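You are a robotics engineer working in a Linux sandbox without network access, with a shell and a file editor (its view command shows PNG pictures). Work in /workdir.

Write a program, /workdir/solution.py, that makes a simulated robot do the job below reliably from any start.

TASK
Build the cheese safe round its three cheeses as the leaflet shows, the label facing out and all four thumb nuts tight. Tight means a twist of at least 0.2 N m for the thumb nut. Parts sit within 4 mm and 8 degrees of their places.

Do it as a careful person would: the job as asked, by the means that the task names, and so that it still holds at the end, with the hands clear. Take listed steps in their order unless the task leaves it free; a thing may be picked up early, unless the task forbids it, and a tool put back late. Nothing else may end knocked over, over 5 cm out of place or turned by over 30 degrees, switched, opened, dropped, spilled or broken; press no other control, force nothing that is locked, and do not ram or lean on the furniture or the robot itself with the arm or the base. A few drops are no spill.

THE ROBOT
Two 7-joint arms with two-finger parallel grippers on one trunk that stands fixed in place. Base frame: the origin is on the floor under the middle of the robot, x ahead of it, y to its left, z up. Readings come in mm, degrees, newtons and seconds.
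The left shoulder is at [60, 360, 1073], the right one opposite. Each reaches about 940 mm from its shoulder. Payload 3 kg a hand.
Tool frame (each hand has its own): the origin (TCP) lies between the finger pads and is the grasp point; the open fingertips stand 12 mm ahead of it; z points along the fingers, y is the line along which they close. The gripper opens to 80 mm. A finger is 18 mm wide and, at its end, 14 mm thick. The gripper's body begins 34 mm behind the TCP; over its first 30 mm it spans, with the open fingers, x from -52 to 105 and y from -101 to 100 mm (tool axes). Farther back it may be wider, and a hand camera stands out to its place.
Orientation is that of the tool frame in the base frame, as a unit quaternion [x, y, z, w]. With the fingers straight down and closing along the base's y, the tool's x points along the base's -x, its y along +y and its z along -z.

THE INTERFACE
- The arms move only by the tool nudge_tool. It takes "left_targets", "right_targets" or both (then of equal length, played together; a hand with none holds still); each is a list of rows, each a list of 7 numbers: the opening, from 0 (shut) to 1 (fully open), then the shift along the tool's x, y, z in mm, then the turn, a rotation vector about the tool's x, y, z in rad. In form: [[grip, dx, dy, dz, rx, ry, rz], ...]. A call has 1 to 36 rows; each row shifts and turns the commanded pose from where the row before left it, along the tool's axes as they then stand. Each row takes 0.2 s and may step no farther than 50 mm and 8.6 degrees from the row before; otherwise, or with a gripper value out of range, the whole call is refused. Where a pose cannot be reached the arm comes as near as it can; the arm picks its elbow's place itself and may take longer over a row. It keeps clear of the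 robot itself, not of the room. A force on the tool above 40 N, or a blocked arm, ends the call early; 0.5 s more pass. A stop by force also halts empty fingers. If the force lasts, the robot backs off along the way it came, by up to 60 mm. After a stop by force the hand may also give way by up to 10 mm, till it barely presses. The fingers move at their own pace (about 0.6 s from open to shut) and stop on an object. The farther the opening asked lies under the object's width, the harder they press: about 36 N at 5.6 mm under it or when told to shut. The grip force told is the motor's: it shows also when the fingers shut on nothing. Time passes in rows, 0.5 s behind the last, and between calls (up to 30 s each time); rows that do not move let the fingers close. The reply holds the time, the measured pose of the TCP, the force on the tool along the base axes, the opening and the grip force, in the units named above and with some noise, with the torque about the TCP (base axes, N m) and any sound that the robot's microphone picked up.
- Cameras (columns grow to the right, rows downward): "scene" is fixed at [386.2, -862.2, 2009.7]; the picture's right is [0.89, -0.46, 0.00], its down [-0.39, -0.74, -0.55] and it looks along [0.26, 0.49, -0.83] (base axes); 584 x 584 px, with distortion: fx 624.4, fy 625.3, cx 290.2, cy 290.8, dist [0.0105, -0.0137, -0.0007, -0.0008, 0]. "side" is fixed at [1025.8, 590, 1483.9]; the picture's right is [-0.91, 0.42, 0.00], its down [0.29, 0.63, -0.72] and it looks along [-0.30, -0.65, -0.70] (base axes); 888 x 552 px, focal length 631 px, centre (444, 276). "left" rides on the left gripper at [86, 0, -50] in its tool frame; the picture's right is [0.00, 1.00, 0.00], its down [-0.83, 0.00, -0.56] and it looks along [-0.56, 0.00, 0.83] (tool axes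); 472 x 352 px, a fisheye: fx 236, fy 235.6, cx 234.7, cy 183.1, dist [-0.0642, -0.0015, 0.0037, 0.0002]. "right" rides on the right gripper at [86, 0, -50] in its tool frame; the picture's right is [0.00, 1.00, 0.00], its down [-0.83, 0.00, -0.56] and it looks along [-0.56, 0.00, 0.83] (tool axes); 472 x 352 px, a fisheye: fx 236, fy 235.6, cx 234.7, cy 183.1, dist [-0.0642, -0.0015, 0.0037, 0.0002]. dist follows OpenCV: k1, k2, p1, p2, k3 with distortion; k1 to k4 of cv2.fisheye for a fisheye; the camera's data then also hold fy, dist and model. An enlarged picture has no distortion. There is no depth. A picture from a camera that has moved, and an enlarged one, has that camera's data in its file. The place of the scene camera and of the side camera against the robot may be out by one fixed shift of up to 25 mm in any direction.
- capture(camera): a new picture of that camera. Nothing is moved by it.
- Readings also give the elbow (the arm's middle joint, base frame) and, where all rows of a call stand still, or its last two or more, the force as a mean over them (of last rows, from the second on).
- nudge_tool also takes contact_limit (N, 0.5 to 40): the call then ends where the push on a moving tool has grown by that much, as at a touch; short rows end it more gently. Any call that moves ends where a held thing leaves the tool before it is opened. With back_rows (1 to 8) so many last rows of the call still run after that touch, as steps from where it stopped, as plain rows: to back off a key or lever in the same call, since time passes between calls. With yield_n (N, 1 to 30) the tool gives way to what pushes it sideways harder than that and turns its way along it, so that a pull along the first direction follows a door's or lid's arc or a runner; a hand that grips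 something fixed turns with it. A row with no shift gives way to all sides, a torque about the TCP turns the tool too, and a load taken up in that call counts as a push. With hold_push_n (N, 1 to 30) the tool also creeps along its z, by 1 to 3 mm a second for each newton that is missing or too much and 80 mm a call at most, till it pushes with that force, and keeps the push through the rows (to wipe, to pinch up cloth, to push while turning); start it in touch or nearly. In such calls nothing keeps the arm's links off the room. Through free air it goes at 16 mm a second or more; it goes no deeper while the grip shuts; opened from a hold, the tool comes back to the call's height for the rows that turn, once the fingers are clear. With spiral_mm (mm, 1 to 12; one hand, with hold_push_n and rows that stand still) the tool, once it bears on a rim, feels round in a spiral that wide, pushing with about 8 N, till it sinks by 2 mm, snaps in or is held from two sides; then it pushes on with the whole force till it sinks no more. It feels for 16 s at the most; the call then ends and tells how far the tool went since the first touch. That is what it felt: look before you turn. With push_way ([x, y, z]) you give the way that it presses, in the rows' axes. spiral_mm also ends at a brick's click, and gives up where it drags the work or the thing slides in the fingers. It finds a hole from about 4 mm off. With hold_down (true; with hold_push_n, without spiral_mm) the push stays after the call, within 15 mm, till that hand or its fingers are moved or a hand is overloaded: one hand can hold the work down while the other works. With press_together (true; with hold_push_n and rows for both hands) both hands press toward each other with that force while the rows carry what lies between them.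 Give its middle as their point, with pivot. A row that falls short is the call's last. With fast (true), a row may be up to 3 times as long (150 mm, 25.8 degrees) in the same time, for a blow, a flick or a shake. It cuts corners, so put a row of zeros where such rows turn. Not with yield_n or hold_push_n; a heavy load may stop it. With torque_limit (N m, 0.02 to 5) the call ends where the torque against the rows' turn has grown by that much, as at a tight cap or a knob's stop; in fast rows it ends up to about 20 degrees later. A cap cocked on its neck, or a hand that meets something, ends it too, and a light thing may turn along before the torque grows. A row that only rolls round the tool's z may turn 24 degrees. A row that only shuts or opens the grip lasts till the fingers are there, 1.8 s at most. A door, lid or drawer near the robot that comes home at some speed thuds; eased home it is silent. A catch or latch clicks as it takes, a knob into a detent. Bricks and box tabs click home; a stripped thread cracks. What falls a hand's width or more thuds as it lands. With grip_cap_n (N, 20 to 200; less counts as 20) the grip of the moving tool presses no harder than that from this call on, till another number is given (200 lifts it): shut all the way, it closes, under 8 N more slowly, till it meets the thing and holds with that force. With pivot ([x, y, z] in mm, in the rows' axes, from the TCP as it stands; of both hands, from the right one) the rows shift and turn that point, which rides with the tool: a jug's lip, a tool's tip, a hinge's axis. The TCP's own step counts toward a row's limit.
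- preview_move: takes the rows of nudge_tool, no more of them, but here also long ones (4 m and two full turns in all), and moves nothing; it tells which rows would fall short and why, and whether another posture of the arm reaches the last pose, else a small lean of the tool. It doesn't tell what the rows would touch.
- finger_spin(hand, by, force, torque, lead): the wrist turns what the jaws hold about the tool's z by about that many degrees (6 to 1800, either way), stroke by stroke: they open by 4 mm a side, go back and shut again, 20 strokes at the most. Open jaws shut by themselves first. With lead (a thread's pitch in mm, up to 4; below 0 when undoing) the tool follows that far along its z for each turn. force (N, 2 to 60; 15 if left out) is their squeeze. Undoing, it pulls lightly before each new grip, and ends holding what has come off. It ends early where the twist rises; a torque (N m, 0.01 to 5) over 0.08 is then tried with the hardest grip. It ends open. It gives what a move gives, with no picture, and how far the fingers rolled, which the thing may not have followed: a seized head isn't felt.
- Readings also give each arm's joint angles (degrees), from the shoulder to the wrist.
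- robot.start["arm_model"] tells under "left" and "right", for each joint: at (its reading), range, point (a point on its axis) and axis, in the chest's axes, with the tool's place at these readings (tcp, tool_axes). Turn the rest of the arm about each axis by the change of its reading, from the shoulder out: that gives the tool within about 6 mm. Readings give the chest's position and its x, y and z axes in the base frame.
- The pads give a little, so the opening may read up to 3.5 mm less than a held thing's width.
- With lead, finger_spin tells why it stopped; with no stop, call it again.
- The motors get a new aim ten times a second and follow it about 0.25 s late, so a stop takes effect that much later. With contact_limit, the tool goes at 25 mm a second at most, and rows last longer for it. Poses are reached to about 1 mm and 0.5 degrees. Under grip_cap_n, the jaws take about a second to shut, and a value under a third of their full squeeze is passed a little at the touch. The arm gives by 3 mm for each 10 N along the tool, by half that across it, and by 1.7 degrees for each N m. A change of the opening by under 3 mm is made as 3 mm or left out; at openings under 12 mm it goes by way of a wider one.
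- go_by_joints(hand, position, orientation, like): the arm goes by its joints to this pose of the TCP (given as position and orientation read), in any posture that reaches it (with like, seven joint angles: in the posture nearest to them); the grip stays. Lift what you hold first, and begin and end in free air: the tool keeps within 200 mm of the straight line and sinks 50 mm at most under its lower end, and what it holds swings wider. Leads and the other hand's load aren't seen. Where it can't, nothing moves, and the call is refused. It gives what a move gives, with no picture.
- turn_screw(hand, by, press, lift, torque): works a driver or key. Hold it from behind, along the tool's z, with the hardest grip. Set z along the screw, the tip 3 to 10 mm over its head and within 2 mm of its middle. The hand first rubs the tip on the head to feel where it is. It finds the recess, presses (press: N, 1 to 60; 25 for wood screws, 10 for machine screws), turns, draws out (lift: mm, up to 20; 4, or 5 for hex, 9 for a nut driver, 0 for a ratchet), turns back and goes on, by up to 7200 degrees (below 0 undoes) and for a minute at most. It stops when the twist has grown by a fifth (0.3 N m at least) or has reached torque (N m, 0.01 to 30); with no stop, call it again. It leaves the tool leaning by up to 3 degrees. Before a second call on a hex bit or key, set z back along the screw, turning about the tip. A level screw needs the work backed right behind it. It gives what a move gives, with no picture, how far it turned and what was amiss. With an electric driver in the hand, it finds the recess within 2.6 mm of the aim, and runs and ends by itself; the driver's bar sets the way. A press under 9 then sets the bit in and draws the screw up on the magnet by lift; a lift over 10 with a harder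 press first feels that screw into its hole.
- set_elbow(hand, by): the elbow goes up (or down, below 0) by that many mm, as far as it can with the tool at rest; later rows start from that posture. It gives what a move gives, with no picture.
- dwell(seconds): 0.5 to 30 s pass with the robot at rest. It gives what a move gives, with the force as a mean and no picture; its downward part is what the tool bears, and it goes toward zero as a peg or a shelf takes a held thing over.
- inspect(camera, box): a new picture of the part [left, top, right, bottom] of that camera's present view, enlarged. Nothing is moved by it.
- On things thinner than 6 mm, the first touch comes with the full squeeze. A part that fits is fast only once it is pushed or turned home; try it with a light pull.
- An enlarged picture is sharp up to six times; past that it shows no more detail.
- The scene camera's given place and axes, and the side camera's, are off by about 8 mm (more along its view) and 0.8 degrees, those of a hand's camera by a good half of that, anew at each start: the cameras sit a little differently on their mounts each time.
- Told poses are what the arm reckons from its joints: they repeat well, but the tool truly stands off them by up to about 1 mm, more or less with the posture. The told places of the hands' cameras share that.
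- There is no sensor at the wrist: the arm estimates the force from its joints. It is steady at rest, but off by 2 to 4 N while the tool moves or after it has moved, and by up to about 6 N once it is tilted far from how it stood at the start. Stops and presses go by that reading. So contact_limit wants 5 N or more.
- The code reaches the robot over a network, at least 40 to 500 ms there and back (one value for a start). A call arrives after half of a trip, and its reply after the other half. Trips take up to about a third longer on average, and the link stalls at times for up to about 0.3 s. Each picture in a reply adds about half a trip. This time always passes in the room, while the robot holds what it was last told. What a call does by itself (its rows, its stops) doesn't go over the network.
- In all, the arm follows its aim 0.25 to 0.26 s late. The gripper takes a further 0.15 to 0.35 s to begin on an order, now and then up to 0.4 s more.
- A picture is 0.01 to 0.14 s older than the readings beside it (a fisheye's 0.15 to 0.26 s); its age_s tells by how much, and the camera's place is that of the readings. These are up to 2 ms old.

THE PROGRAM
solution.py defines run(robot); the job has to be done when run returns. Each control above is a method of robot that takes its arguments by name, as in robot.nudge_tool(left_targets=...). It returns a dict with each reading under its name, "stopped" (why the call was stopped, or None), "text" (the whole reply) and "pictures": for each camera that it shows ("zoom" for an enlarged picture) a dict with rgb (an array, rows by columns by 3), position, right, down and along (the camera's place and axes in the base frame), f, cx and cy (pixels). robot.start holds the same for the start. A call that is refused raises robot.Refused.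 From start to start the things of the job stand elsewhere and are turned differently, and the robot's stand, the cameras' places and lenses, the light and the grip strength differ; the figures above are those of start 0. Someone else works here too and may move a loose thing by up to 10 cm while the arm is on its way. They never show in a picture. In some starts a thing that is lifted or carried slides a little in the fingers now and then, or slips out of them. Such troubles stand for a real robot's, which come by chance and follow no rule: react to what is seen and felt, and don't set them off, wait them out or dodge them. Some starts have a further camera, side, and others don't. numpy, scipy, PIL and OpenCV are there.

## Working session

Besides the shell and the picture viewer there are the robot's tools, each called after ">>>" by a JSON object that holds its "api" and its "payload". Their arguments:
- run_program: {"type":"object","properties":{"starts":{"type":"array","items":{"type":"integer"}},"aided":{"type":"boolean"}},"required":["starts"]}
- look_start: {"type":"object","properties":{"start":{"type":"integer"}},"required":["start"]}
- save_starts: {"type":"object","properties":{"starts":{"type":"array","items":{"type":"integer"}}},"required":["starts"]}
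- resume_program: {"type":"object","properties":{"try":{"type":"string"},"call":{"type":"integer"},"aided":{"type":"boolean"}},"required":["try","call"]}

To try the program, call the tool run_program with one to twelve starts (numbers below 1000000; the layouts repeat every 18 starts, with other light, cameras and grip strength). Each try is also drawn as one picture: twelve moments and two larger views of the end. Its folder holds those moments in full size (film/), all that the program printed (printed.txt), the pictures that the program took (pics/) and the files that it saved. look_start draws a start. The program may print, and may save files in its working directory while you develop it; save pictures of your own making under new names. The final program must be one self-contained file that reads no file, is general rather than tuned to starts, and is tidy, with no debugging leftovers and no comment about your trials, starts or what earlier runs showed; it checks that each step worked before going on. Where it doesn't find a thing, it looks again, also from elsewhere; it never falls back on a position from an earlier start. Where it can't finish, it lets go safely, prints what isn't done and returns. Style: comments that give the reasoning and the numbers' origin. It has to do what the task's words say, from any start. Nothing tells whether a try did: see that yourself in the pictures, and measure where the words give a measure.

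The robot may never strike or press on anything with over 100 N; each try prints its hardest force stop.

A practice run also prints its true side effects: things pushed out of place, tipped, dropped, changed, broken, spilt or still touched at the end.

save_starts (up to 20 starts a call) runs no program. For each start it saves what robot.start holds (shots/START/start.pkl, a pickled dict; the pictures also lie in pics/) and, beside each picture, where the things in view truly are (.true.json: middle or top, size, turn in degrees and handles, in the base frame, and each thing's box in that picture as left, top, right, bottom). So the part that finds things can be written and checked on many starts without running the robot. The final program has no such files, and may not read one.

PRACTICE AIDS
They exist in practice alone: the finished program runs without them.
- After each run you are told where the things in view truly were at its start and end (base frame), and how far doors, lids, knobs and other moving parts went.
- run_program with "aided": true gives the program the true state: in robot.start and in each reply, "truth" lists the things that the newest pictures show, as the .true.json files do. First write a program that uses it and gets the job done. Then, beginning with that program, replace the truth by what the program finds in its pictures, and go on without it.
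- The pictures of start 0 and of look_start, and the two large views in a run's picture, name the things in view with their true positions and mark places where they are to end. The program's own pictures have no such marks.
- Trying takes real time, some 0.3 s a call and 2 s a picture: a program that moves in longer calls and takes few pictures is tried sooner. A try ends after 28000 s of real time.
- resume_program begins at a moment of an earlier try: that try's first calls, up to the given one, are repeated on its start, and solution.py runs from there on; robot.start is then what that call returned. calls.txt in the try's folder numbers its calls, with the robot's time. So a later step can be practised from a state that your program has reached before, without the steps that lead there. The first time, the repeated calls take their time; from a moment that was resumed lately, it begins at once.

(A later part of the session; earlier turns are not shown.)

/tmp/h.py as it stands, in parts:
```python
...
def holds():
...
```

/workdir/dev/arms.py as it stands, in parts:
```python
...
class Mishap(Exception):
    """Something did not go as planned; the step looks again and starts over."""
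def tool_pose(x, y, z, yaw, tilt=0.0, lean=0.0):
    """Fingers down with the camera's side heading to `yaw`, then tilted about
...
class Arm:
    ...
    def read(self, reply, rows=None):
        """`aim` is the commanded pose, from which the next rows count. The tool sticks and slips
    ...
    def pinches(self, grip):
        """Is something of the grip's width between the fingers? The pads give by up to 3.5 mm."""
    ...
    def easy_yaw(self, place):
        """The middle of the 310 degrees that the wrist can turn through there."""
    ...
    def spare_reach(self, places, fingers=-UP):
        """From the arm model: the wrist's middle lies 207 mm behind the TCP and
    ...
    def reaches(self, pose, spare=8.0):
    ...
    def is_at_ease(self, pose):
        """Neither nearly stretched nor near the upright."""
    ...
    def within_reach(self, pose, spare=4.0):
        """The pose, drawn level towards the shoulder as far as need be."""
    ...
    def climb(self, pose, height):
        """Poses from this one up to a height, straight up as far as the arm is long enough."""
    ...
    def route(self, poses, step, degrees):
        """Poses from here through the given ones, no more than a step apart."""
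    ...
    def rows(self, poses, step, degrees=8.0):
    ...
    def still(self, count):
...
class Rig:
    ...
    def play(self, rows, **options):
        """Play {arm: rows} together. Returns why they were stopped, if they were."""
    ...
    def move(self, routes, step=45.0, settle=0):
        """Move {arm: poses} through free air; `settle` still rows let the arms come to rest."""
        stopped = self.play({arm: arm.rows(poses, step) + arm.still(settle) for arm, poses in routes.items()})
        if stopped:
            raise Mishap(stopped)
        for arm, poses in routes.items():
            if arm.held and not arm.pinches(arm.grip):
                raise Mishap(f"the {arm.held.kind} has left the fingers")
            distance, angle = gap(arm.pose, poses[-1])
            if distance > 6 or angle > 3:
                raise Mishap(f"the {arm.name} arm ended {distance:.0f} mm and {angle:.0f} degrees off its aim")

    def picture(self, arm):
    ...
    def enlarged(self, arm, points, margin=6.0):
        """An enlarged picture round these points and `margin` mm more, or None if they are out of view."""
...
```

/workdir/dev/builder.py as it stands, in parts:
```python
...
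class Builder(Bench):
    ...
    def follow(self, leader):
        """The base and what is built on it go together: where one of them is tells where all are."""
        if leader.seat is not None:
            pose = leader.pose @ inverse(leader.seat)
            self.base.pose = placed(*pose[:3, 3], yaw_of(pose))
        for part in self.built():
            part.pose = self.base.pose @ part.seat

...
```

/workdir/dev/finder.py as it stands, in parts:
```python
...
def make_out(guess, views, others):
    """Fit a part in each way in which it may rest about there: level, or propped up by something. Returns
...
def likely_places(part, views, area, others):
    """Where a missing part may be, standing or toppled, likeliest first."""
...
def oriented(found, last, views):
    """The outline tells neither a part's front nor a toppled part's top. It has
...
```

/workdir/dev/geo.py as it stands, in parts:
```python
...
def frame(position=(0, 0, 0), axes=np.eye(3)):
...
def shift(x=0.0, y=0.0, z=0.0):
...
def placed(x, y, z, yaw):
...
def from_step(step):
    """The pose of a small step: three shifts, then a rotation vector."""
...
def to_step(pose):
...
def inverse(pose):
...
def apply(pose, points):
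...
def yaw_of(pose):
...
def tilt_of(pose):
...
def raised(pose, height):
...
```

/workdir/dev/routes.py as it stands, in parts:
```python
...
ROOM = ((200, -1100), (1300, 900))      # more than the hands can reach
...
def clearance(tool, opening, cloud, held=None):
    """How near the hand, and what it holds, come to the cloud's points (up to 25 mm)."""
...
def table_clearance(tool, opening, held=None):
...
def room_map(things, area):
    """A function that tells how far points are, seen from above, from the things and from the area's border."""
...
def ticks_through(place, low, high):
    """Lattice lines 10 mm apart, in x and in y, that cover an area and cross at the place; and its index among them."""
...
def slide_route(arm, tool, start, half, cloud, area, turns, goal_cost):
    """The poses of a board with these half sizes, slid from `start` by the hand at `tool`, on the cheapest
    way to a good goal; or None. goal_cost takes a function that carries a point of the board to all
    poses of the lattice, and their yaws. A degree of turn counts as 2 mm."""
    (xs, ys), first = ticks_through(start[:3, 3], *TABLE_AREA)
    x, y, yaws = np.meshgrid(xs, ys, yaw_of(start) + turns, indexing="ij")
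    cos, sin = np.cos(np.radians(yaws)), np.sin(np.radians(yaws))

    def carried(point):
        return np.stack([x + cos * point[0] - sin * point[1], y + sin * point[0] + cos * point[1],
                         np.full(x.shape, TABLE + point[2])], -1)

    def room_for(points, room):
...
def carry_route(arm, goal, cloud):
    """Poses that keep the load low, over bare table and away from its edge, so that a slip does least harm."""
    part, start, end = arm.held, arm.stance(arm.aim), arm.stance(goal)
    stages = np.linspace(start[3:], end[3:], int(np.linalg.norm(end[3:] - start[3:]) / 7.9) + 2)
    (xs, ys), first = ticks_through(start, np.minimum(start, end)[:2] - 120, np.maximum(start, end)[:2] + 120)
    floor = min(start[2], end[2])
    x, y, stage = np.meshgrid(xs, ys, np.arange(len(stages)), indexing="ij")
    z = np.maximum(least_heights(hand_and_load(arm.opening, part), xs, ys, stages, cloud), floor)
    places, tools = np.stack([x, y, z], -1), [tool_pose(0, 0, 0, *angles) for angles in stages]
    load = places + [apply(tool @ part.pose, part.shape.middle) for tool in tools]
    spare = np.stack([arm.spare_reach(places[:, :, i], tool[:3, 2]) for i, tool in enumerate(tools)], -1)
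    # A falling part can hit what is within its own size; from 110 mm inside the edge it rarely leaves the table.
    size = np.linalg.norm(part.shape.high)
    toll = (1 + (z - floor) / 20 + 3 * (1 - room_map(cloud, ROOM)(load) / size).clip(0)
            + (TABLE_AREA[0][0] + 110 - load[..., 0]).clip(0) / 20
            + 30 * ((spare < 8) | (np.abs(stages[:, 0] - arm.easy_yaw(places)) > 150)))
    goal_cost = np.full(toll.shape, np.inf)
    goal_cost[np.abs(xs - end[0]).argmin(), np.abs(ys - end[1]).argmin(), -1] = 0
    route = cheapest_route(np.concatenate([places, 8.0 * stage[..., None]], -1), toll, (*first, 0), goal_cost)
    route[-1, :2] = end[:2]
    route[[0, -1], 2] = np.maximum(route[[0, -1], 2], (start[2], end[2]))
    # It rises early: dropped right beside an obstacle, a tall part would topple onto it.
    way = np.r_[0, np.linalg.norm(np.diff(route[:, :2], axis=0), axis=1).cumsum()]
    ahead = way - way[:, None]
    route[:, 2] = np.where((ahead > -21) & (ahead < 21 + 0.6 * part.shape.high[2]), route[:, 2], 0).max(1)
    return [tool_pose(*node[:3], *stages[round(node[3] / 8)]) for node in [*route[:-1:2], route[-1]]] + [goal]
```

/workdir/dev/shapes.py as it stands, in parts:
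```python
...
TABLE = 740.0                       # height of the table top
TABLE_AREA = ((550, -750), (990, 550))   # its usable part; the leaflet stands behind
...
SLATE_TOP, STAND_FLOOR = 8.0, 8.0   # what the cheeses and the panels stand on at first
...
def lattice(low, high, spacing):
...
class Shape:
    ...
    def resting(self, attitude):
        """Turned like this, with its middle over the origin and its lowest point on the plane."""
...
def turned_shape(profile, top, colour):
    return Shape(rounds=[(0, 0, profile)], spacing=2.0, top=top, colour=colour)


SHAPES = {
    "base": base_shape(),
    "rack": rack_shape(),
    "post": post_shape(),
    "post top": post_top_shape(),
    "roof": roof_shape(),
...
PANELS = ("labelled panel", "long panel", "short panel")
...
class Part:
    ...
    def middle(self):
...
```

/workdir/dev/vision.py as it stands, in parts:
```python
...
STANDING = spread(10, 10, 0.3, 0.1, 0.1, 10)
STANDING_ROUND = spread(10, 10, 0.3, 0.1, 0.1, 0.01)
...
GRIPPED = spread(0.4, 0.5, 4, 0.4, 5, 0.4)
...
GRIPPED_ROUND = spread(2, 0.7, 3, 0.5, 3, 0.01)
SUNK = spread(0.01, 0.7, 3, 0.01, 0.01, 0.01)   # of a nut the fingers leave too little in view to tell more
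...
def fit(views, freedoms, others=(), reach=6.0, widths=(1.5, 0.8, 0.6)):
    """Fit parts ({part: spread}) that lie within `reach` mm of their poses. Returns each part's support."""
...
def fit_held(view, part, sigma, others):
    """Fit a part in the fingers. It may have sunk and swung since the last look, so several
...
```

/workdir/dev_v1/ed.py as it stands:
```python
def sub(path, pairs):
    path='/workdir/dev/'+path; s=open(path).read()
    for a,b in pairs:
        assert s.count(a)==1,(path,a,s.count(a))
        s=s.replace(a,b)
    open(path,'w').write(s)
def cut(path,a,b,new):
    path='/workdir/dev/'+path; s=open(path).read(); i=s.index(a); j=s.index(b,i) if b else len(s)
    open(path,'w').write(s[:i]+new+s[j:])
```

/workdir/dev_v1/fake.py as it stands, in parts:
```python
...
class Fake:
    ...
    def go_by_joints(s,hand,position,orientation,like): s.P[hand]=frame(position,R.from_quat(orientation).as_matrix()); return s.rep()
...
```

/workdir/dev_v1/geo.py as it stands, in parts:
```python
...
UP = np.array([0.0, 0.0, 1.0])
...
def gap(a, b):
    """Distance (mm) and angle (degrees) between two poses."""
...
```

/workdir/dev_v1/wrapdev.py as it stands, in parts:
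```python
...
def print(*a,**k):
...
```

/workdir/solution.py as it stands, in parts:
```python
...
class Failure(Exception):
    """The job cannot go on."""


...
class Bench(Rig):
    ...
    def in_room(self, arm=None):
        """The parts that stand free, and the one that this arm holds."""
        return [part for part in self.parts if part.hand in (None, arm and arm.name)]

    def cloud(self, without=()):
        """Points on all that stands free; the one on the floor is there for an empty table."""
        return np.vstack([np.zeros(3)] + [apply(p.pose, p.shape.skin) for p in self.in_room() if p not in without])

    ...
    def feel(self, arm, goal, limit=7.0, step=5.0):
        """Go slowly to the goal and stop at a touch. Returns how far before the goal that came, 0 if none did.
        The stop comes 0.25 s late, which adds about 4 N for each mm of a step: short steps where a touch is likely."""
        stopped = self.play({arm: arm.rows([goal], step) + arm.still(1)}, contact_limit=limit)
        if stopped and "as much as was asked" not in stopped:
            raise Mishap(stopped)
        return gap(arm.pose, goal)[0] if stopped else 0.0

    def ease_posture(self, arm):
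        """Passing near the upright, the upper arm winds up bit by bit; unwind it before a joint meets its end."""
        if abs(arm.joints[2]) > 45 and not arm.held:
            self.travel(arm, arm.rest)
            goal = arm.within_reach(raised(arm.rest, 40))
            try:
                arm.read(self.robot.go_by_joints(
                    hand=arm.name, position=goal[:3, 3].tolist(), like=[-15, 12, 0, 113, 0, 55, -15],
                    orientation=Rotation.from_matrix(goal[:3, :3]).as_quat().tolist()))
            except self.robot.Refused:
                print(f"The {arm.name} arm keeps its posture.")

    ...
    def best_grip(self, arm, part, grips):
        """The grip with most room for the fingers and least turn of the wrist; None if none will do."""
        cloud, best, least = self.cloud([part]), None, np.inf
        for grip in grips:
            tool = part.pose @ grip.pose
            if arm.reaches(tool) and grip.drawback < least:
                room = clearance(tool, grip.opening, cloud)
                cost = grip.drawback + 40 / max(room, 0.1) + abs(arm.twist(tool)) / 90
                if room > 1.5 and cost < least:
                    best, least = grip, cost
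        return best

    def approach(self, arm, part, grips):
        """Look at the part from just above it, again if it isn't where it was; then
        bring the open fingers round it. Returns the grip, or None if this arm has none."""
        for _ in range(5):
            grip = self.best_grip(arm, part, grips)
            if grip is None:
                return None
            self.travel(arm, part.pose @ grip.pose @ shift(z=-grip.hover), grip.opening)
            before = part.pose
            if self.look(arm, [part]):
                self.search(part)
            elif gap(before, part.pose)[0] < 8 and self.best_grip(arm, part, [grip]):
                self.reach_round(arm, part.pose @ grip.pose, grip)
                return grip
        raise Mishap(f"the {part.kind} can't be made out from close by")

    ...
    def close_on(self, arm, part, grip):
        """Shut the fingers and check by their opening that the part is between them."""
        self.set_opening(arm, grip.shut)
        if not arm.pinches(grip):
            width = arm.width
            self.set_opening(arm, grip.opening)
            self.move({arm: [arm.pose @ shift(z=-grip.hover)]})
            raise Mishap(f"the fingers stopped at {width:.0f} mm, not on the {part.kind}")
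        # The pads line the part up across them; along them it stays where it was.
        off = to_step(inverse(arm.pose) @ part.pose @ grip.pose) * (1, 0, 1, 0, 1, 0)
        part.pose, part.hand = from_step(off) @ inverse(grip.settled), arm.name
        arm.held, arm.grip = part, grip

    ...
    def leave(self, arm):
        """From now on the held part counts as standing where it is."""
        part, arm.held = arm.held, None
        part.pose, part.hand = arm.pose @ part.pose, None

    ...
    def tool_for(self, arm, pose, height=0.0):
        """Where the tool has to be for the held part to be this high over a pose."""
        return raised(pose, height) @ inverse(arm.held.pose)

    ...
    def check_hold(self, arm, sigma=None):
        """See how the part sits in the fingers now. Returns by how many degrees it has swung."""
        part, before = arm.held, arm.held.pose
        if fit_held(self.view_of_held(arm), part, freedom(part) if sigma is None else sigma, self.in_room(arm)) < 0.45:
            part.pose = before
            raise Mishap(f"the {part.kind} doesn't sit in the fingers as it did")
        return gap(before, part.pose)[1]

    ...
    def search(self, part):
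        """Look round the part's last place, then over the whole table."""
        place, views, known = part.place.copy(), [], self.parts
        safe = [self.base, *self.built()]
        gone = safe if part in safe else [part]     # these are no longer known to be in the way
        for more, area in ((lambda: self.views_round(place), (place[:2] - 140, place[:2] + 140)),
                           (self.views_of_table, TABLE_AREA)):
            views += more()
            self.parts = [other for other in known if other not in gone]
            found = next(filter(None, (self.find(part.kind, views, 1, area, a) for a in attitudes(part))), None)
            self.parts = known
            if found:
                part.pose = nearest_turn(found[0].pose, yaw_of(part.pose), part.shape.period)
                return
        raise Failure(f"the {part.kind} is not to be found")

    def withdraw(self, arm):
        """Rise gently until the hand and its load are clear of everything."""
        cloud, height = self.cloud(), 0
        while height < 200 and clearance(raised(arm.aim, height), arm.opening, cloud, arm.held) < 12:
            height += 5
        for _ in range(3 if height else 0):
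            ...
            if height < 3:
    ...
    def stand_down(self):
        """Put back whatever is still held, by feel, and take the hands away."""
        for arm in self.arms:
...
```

```bash
cd /workdir/dev; cat > bench.py <<'EOF'


# ----------------------------------------------------------------------------
# The bench: what stands where, and moving among it
# ----------------------------------------------------------------------------

class Failure(Exception):
    """The job cannot go on."""


def freedom(part):
    if part.hand:
        return SUNK if part.kind == "nut" else GRIPPED_ROUND if part.shape.is_round else GRIPPED
    return STANDING_ROUND if part.shape.is_round and not part.has_fallen else STANDING


# Stances (x, y, z, yaw) of the left and right hand for a look round the table.
# They are high above everything, and far enough apart in yaw to tell a shift
# of the camera on its hand from a shift of what it sees.
LOOK_ROUND = [((590, 250, 1080, 180), (610, -260, 1080, 180)),
              ((660, -20, 1020, 180), (740, -330, 1010, 110)),
              ((720, 90, 1010, 90), (680, -480, 1010, 180)),
              ((720, 330, 1010, 110), (760, -330, 1010, 270))]


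class Grip:
    """A way to hold a part: the tool's pose in the part's frame, the part's width there, and how far the
    fingertips go down beside it. The hand looks from `hover` mm back; the open fingers have `margin` to each side."""

    def __init__(self, pose, width, depth, hover=45.0, drawback=0.0, settled=None, shut=0.0, margin=6.5):
        self.pose, self.width, self.depth, self.hover, self.drawback = pose, width, depth, hover, drawback
        self.opening, self.shut = width + 2 * margin, shut
        self.settled = pose if settled is None else settled     # once the pads have lined the part up


class Bench(Rig):
    def __init__(self, robot):
        super().__init__(robot)
        self.parts = []
        self.lost = []          # those of them that have to be searched for
        self.in_work = None     # the part that was taken last

    def all_of(self, *kinds):
        return [part for part in self.parts if part.kind in kinds]

    @property
    def base(self):
        return self.all_of("base")[0]

    def built(self):
        return [part for part in self.parts if part.seat is not None]

    def pose_of(self, part):
        return getattr(self, part.hand).pose @ part.pose if part.hand else part.pose

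    def in_room(self, arm=None):
        """The parts that stand free, and the one that this arm holds."""
        return [part for part in self.parts if part.hand in (None, arm and arm.name)]

    def cloud(self, without=()):
        """Points on all that stands free; the one on the floor is there for an empty table."""
        return np.vstack([np.zeros(3)] + [apply(p.pose, p.shape.skin) for p in self.in_room() if p not in without])

    def follow(self, leader):
        """The base and what is built on it go together: where one of them is tells where all are."""
        pose = self.base.pose if leader.seat is None else leader.pose @ inverse(leader.seat)
        self.base.pose = placed(*pose[:3, 3], yaw_of(pose))
        for part in self.built():
            part.pose = self.base.pose @ part.seat

    def look(self, arm, part, reach=6.0, sigma=None):
        """Enlarge a part and fit its pose. Returns whether it is there; if not, its pose stays as it was."""
        view, before = self.enlarged(arm, apply(part.pose, part.shape.skin), reach + 4), part.pose
        if tilt_of(before) < 1:
            part.pose = placed(*part.place, yaw_of(before))
        if view and fit([view], {part: freedom(part) if sigma is None else sigma}, self.in_room(arm), reach)[part] > 0.45:
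            return True
        part.pose = before
        return False

    # -- moving

    def way(self, arm, goal, cloud):
        """Straight there if that is clear, but a load only for a short way. Else a load
        is kept low, and an empty hand goes up, across and down, no higher than need be."""
        def clear(poses):
            return all(clearance(pose, arm.opening, cloud, arm.held) > 12
                       and table_clearance(pose, arm.opening, arm.held) > 4 for pose in poses)

        distance, angle = gap(arm.pose, goal)
        short = not arm.held or np.linalg.norm(goal[:2, 3] - arm.pose[:2, 3]) < 60
        if distance < 15 and angle < 10 or short and clear(arm.route([goal], 12, 8)):
            return [goal]
        if arm.held:
            return [arm.within_reach(pose) for pose in arm.route(carry_route(arm, goal, cloud), 29, 8)[1:-1]] + [goal]
        for height in max(arm.aim[2, 3], goal[2, 3]) + np.arange(0, 330, 15):
            up, down = arm.climb(arm.aim, height), arm.climb(goal, height)[::-1]
            if height > 1130 or clear(arm.route([up[-1], down[0]], 12, 8)[len(arm.route([up[-1]], 12, 8)) - 1:]):
                break
        return up[1:] + down

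    def travel(self, arm, goal, opening=None, make_room=True):
        """Go there past whatever stands between, while the other arm gets out of the way."""
        if opening is not None:
            arm.opening = opening
        goals, other = {arm: goal}, self.left if arm is self.right else self.right
        if make_room and not other.held and gap(other.pose, other.rest)[0] > 20:
            goals[other] = other.rest
        cloud = self.cloud()
        self.move({mover: self.way(mover, aim, cloud) for mover, aim in goals.items()}, settle=1)

    def feel(self, arm, goal, limit=7.0, step=5.0):
        """Go slowly to the goal and stop at a touch. Returns how far before the goal that came, 0 if none did.
        The stop comes 0.25 s late, which adds about 4 N for each mm of a step: short steps where a touch is likely."""
        stopped = self.play({arm: arm.rows([goal], step) + arm.still(1)}, contact_limit=limit)
        if stopped and "as much as was asked" not in stopped:
            raise Mishap(stopped)
        return gap(arm.pose, goal)[0] if stopped else 0.0

    def ease_posture(self, arm):
        """Passing near the upright, the upper arm winds up bit by bit; unwind it before a joint meets its end."""
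        if abs(arm.joints[2]) > 45 and not arm.held:
            self.travel(arm, arm.rest)
            goal = arm.within_reach(raised(arm.rest, 40))
            try:
                arm.read(self.robot.go_by_joints(
                    hand=arm.name, position=goal[:3, 3].tolist(), like=[-15, 12, 0, 113, 0, 55, -15],
                    orientation=Rotation.from_matrix(goal[:3, :3]).as_quat().tolist()))
            except self.robot.Refused:
                print(f"The {arm.name} arm keeps its posture.")

    def set_opening(self, arm, opening):
        arm.opening = opening
        self.play({arm: arm.still(1)})

    # -- taking and leaving

    def best_grip(self, arm, part, grips):
        """The grip with most room for the fingers and least turn of the wrist; None if none will do."""
        cloud, best, least = self.cloud([part]), None, np.inf
        for grip in grips:
            tool = part.pose @ grip.pose
            if grip.drawback < least and arm.reaches(tool) and table_clearance(tool, grip.opening) > 1:
                room = clearance(tool, grip.opening, cloud)
                cost = grip.drawback + 40 / max(room, 0.1) + abs(arm.twist(tool)) / 90
                if room > 1.5 and cost < least:
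                    best, least = grip, cost
        return best

    def approach(self, arm, part, grips):
        """Look at the part from just before it, again if it isn't quite where it was; then
        bring the open fingers round it. Returns the grip, or None if this arm has none."""
        for _ in range(5):
            grip, before = self.best_grip(arm, part, grips), part.pose
            if grip is None:
                return None
            self.travel(arm, part.pose @ grip.pose @ shift(z=-grip.hover), grip.opening)
            # A toppled panel shows only its edge from here; the search has seen it better.
            if not (part.kind in PANELS and part.has_fallen or self.look(arm, part)):
                self.lost.append(part)
                raise Mishap(f"the {part.kind} isn't where it was")
            if gap(before, part.pose)[0] < 8 and self.best_grip(arm, part, [grip]):
                self.reach_round(arm, part, grip)
                return grip
        raise Mishap(f"the {part.kind} can't be made out from close by")

    def reach_round(self, arm, part, grip):
        goal = part.pose @ grip.pose
        self.move({arm: [goal @ shift(z=-grip.depth - 5)]})
        if self.feel(arm, goal) > 2.5:
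            self.move({arm: [goal @ shift(z=-grip.hover)]})
            raise Mishap(f"the fingers met something on their way round the {part.kind}")

    def close_on(self, arm, part, grip):
        """Shut the fingers and check by their opening that the part is between them."""
        self.set_opening(arm, grip.shut)
        if not arm.pinches(grip):
            width = arm.width
            self.set_opening(arm, grip.opening)
            self.move({arm: [arm.pose @ shift(z=-grip.hover)]})
            raise Mishap(f"the fingers stopped at {width:.0f} mm, not on the {part.kind}")
        # The pads line the part up across them; along them it stays where it was.
        off = to_step(inverse(arm.pose) @ part.pose @ grip.pose) * (1, 0, 1, 0, 1, 0)
        part.pose, part.hand = from_step(off) @ inverse(grip.settled), arm.name
        arm.held, arm.grip = part, grip

    def take(self, arm, part, grips):
        """Returns the grip, or None if this arm has none."""
        self.in_work = part
        if part.home is None:
            part.home = part.pose
        try:
            grip = self.approach(arm, part, grips)
            if grip:
                self.close_on(arm, part, grip)
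        except Mishap:
            if part.has_fallen:     # it may lie otherwise than it seemed to
                self.lost.append(part)
            raise
        return grip

    def leave(self, arm):
        """From now on the held part counts as standing where it is."""
        part, arm.held = arm.held, None
        part.pose, part.hand = arm.pose @ part.pose, None

    def let_go(self, arm):
        if arm.held:
            self.leave(arm)
        self.set_opening(arm, arm.grip.opening)
        self.move({arm: [arm.within_reach(arm.aim @ shift(z=-arm.grip.hover))]}, settle=1)

    def lift(self, arm, height):
        self.move({arm: [arm.within_reach(raised(arm.aim, height))]}, step=20)

    def tool_for(self, arm, pose, height=0.0):
        """Where the tool has to be for the held part to be this high over a pose."""
        return raised(pose, height) @ inverse(arm.held.pose)

    def put_down(self, arm, pose):
        """Set the held part down and see where it has come to rest."""
        part = arm.held
        self.travel(arm, self.tool_for(arm, pose, 20))
        with suppress(Mishap):      # if it can't be made out in the fingers, it goes all the way by feel
            self.check_hold(arm)
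            self.move({arm: [self.tool_for(arm, pose, 5)]})
        self.feel(arm, self.tool_for(arm, pose, -0.7), step=2.0)
        self.let_go(arm)
        part.pose = part.home = pose
        if tilt_of(pose) > 1 or part.shape is not SHAPES[part.kind] or not self.look(arm, part):
            self.lost.append(part)
            self.find_lost()

    def view_of_held(self, arm):
        return self.enlarged(arm, apply(self.pose_of(arm.held), arm.held.shape.skin), 16)

    def check_hold(self, arm, sigma=None):
        """See how the part sits in the fingers now. Returns by how many degrees it has swung."""
        part, before = arm.held, arm.held.pose
        if fit_held(self.view_of_held(arm), part, freedom(part) if sigma is None else sigma, self.in_room(arm)) < 0.45:
            part.pose = before
            raise Mishap(f"the {part.kind} doesn't sit in the fingers as it did")
        return gap(before, part.pose)[1]

    def against_table(self, arm, tool):
        """A pose near this one, and on the way to it, with bare table under the held part and behind
        its foot: wood doesn't show against wood. The lines of sight lean by 27 degrees."""
        room, offsets = room_map(self.cloud(), TABLE_AREA), lattice((-200, -200, 0), (260, 400, 0), 20)
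        backdrop, places = apply(tool, lattice((-140, -30, 0), (0, 30, 0), 20)), tool[:3, 3] + offsets
        cost = (1.5 * np.linalg.norm(offsets, axis=1) + 0.5 * np.linalg.norm((places - arm.pose[:3, 3])[:, :2], axis=1)
                + 4 * (110 - room(places)).clip(0))
        return next((frame(offset) @ tool for offset in offsets[np.argsort(cost)]
                     if room(backdrop + offset).min() > 18 and arm.is_at_ease(frame(offset) @ tool)), tool)

    def free_spot(self, arm, keep_clear=np.zeros((0, 3))):
        """A pose for the held part, on the table or the slate, that the right arm reaches too and that has
        most room round it; as upright as the hand can set it down without touching the table itself."""
        part, opening, cloud = arm.held, arm.grip.opening, self.cloud()
        closing = np.r_[0, 0, 0, part.pose[1, :3]]
        for lean in sorted(range(-180, 180, 5), key=abs):
            lie = part.shape.resting(from_step(np.radians(lean) * closing))
            tool = self.tool_for(arm, shift(800, 0, TABLE) @ lie)
            if tool[2, 2] < -0.2 and table_clearance(tool, opening) > 1:
                break
        things, slate = np.vstack([cloud, keep_clear]), self.all_of("slate")[0]
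        on_table = lattice((600, -300, TABLE), (800, 100, TABLE), 10)
        on_slate = apply(slate.pose, lattice((-90, 0, SLATE_TOP), (90, 0, SLATE_TOP), 10))
        room = np.r_[room_map(things, ROOM)(on_table).clip(0, 90),
                     room_map(things[things[:, 2] > TABLE + SLATE_TOP + 2], ROOM)(on_slate).clip(0, 75) - 25]
        spots = np.vstack([on_table, on_slate])
        merit = np.minimum(room, spots[:, 0] - 570) - np.linalg.norm(spots - self.pose_of(part)[:3, 3], axis=1) / 30
        for spot in spots[np.argsort(-merit)]:
            if min(each.spare_reach(spot + 15 * UP) for each in (arm, self.right)) > 15:
                poses = [placed(*spot, yaw) @ lie for yaw in range(0, 360, 30)]
                for pose in sorted(poses, key=lambda pose: abs(arm.twist(self.tool_for(arm, pose)))):
                    tool = self.tool_for(arm, pose, 9)
                    if arm.reaches(tool, 12) and clearance(tool, opening, cloud, part) > 8:
                        return pose
        raise Failure(f"there is no room to put the {part.kind} down")

    # -- things that are not where they were

    def lookout(self, arm, pose):
        """A place to look from, as far over this pose as need be; an empty hand opens wide, so that it hides least."""
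        if not arm.held:
            arm.opening = 80.0
        cloud = self.cloud()
        for height in range(60 if arm.held else 0, 300, 20):
            stand = arm.within_reach(raised(pose, height), 20)
            if clearance(stand, arm.opening, cloud, arm.held) > 15:
                break
        return stand

    def views_round(self, part, close):
        """Three pictures by the nearer arm: enlarged ones from close by, yet over all loose parts, or wide ones."""
        place = part.middle
        arm = min(self.arms, key=lambda arm: np.linalg.norm(place - arm.shoulder))
        height, views = max(place[2], TABLE + 25) + 130 if close else 1010, []
        for twist in np.array([100, 0, -100]) * (1 if arm.twist(arm.aim) > 0 else -1):
            self.travel(arm, self.lookout(arm, tool_pose(*place[:2], height, arm.easy_yaw(place) + twist) @ shift(50)))
            views.append(self.enlarged(arm, apply(part.pose, part.shape.skin), 25) if close else self.picture(arm))
        return [view for view in views if view]

    def look_from(self, stances):
        cloud = self.cloud()
        self.move({arm: self.way(arm, self.lookout(arm, tool_pose(*stance)), cloud)
                   for arm, stance in zip(self.arms, stances)}, settle=2)
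        return [self.picture(arm) for arm in self.arms]

    def search(self, part):
        """Look round the part's last place, then over the whole table, and check each likely place from close by."""
        gone = [self.base, *self.built()] if part is self.base or part.seat is not None else []
        others = [other for other in self.in_room() if other not in gone + self.lost]
        for attempt in range(4):
            if attempt % 2:
                stances = np.add(LOOK_ROUND, np.array([-4, 20, 0, 10]) * (attempt - 1))
                views, area = [view for pair in stances for view in self.look_from(pair)], TABLE_AREA
            else:
                views, area = self.views_round(part, close=False), (part.middle[:2] - 170, part.middle[:2] + 170)
            for guess in islice(likely_places(part, views, area, others), 3):
                close = self.views_round(guess, close=True)
                found, support = make_out(guess, close, others)
                if support > 0.5:
                    part.shape, part.pose = found.shape, oriented(found, part.pose, close)
                    return self.follow(part)
        raise Failure(f"the {part.kind} is not to be found")

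    def find_lost(self):
        while self.lost:
            self.search(self.lost[0])
            self.lost = [part for part in self.lost if part is not self.lost[0]]

    def withdraw(self, arm):
        """Rise gently until the hand and its load are clear of everything."""
        def room(pose):
            return min(clearance(pose, arm.opening, cloud, arm.held), table_clearance(pose, arm.opening, arm.held) + 5)

        cloud = self.cloud(self.lost)
        height = next((height for height in range(0, 200, 5) if room(raised(arm.aim, height)) >= 12), 200)
        for _ in range(3):
            if height >= 3:
                height = self.feel(arm, arm.within_reach(raised(arm.aim, height)), limit=12.0)

    def get_clear(self):
        """After a mishap: open the empty hands, note what has left the fingers, and rise off the work."""
        self.play({arm: arm.still(2) for arm in self.arms})
        for arm in self.arms:
            if arm.held and not arm.pinches(arm.grip):
                self.lost.append(arm.held)
                self.let_go(arm)
            elif not arm.held and arm.grip and arm.opening < arm.grip.opening:
                self.let_go(arm)
            self.withdraw(arm)

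    def stand_down(self):
        """Put back whatever is still held, by feel, and take the hands away."""
        with suppress(Mishap, self.robot.Refused):
            self.get_clear()
        for arm in self.arms:
            with suppress(Mishap, Failure, self.robot.Refused):
                if arm.held:
                    spot = arm.held.home
                    tool = self.tool_for(arm, spot)
                    if not arm.reaches(tool) or table_clearance(tool, arm.grip.opening) < 1:
                        spot = self.free_spot(arm)
                    self.travel(arm, self.tool_for(arm, spot, 35), make_room=False)
                    self.feel(arm, self.tool_for(arm, spot, -10), step=2.0)
                    self.let_go(arm)
                self.travel(arm, arm.rest, make_room=False)
EOF
python3 - <<'EOF'
exec(open('/workdir/dev/ed.py').read())
sub('shapes.py',[("spacing=2.0, top=top, colour=colour)","spacing=2.0, top=top, colour=colour, period=1)")])
sub('arms.py',[("""        stopped = self.play({arm: arm.rows(poses, step) + arm.still(settle) for arm, poses in routes.items()})
""","""        stopped = self.play({arm: arm.rows(poses, min(step, 30) if arm.held else step) + arm.still(settle)
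                             for arm, poses in routes.items()})
"""),('''"""Move {arm: poses} through free air; `settle` still rows let the arms come to rest."""''','''"""Move {arm: poses} through free air, a load at 150 mm/s at most; `settle` still rows let the arms come to rest."""''')])
sub('routes.py',[("""    route[[0, -1], 2] = np.maximum(route[[0, -1], 2], (start[2], end[2]))
""",""),
("""route[:, 2], 0).max(1)
""","""route[:, 2], 0).max(1)
    route[[0, -1], 2] = np.maximum(route[[0, -1], 2], (start[2], end[2]))
"""),
("ticks_through(start[:3, 3], *TABLE_AREA)","ticks_through(start[:3, 3], np.add(TABLE_AREA[0], 40), TABLE_AREA[1])")])
EOF
```

```text
(no output)
```

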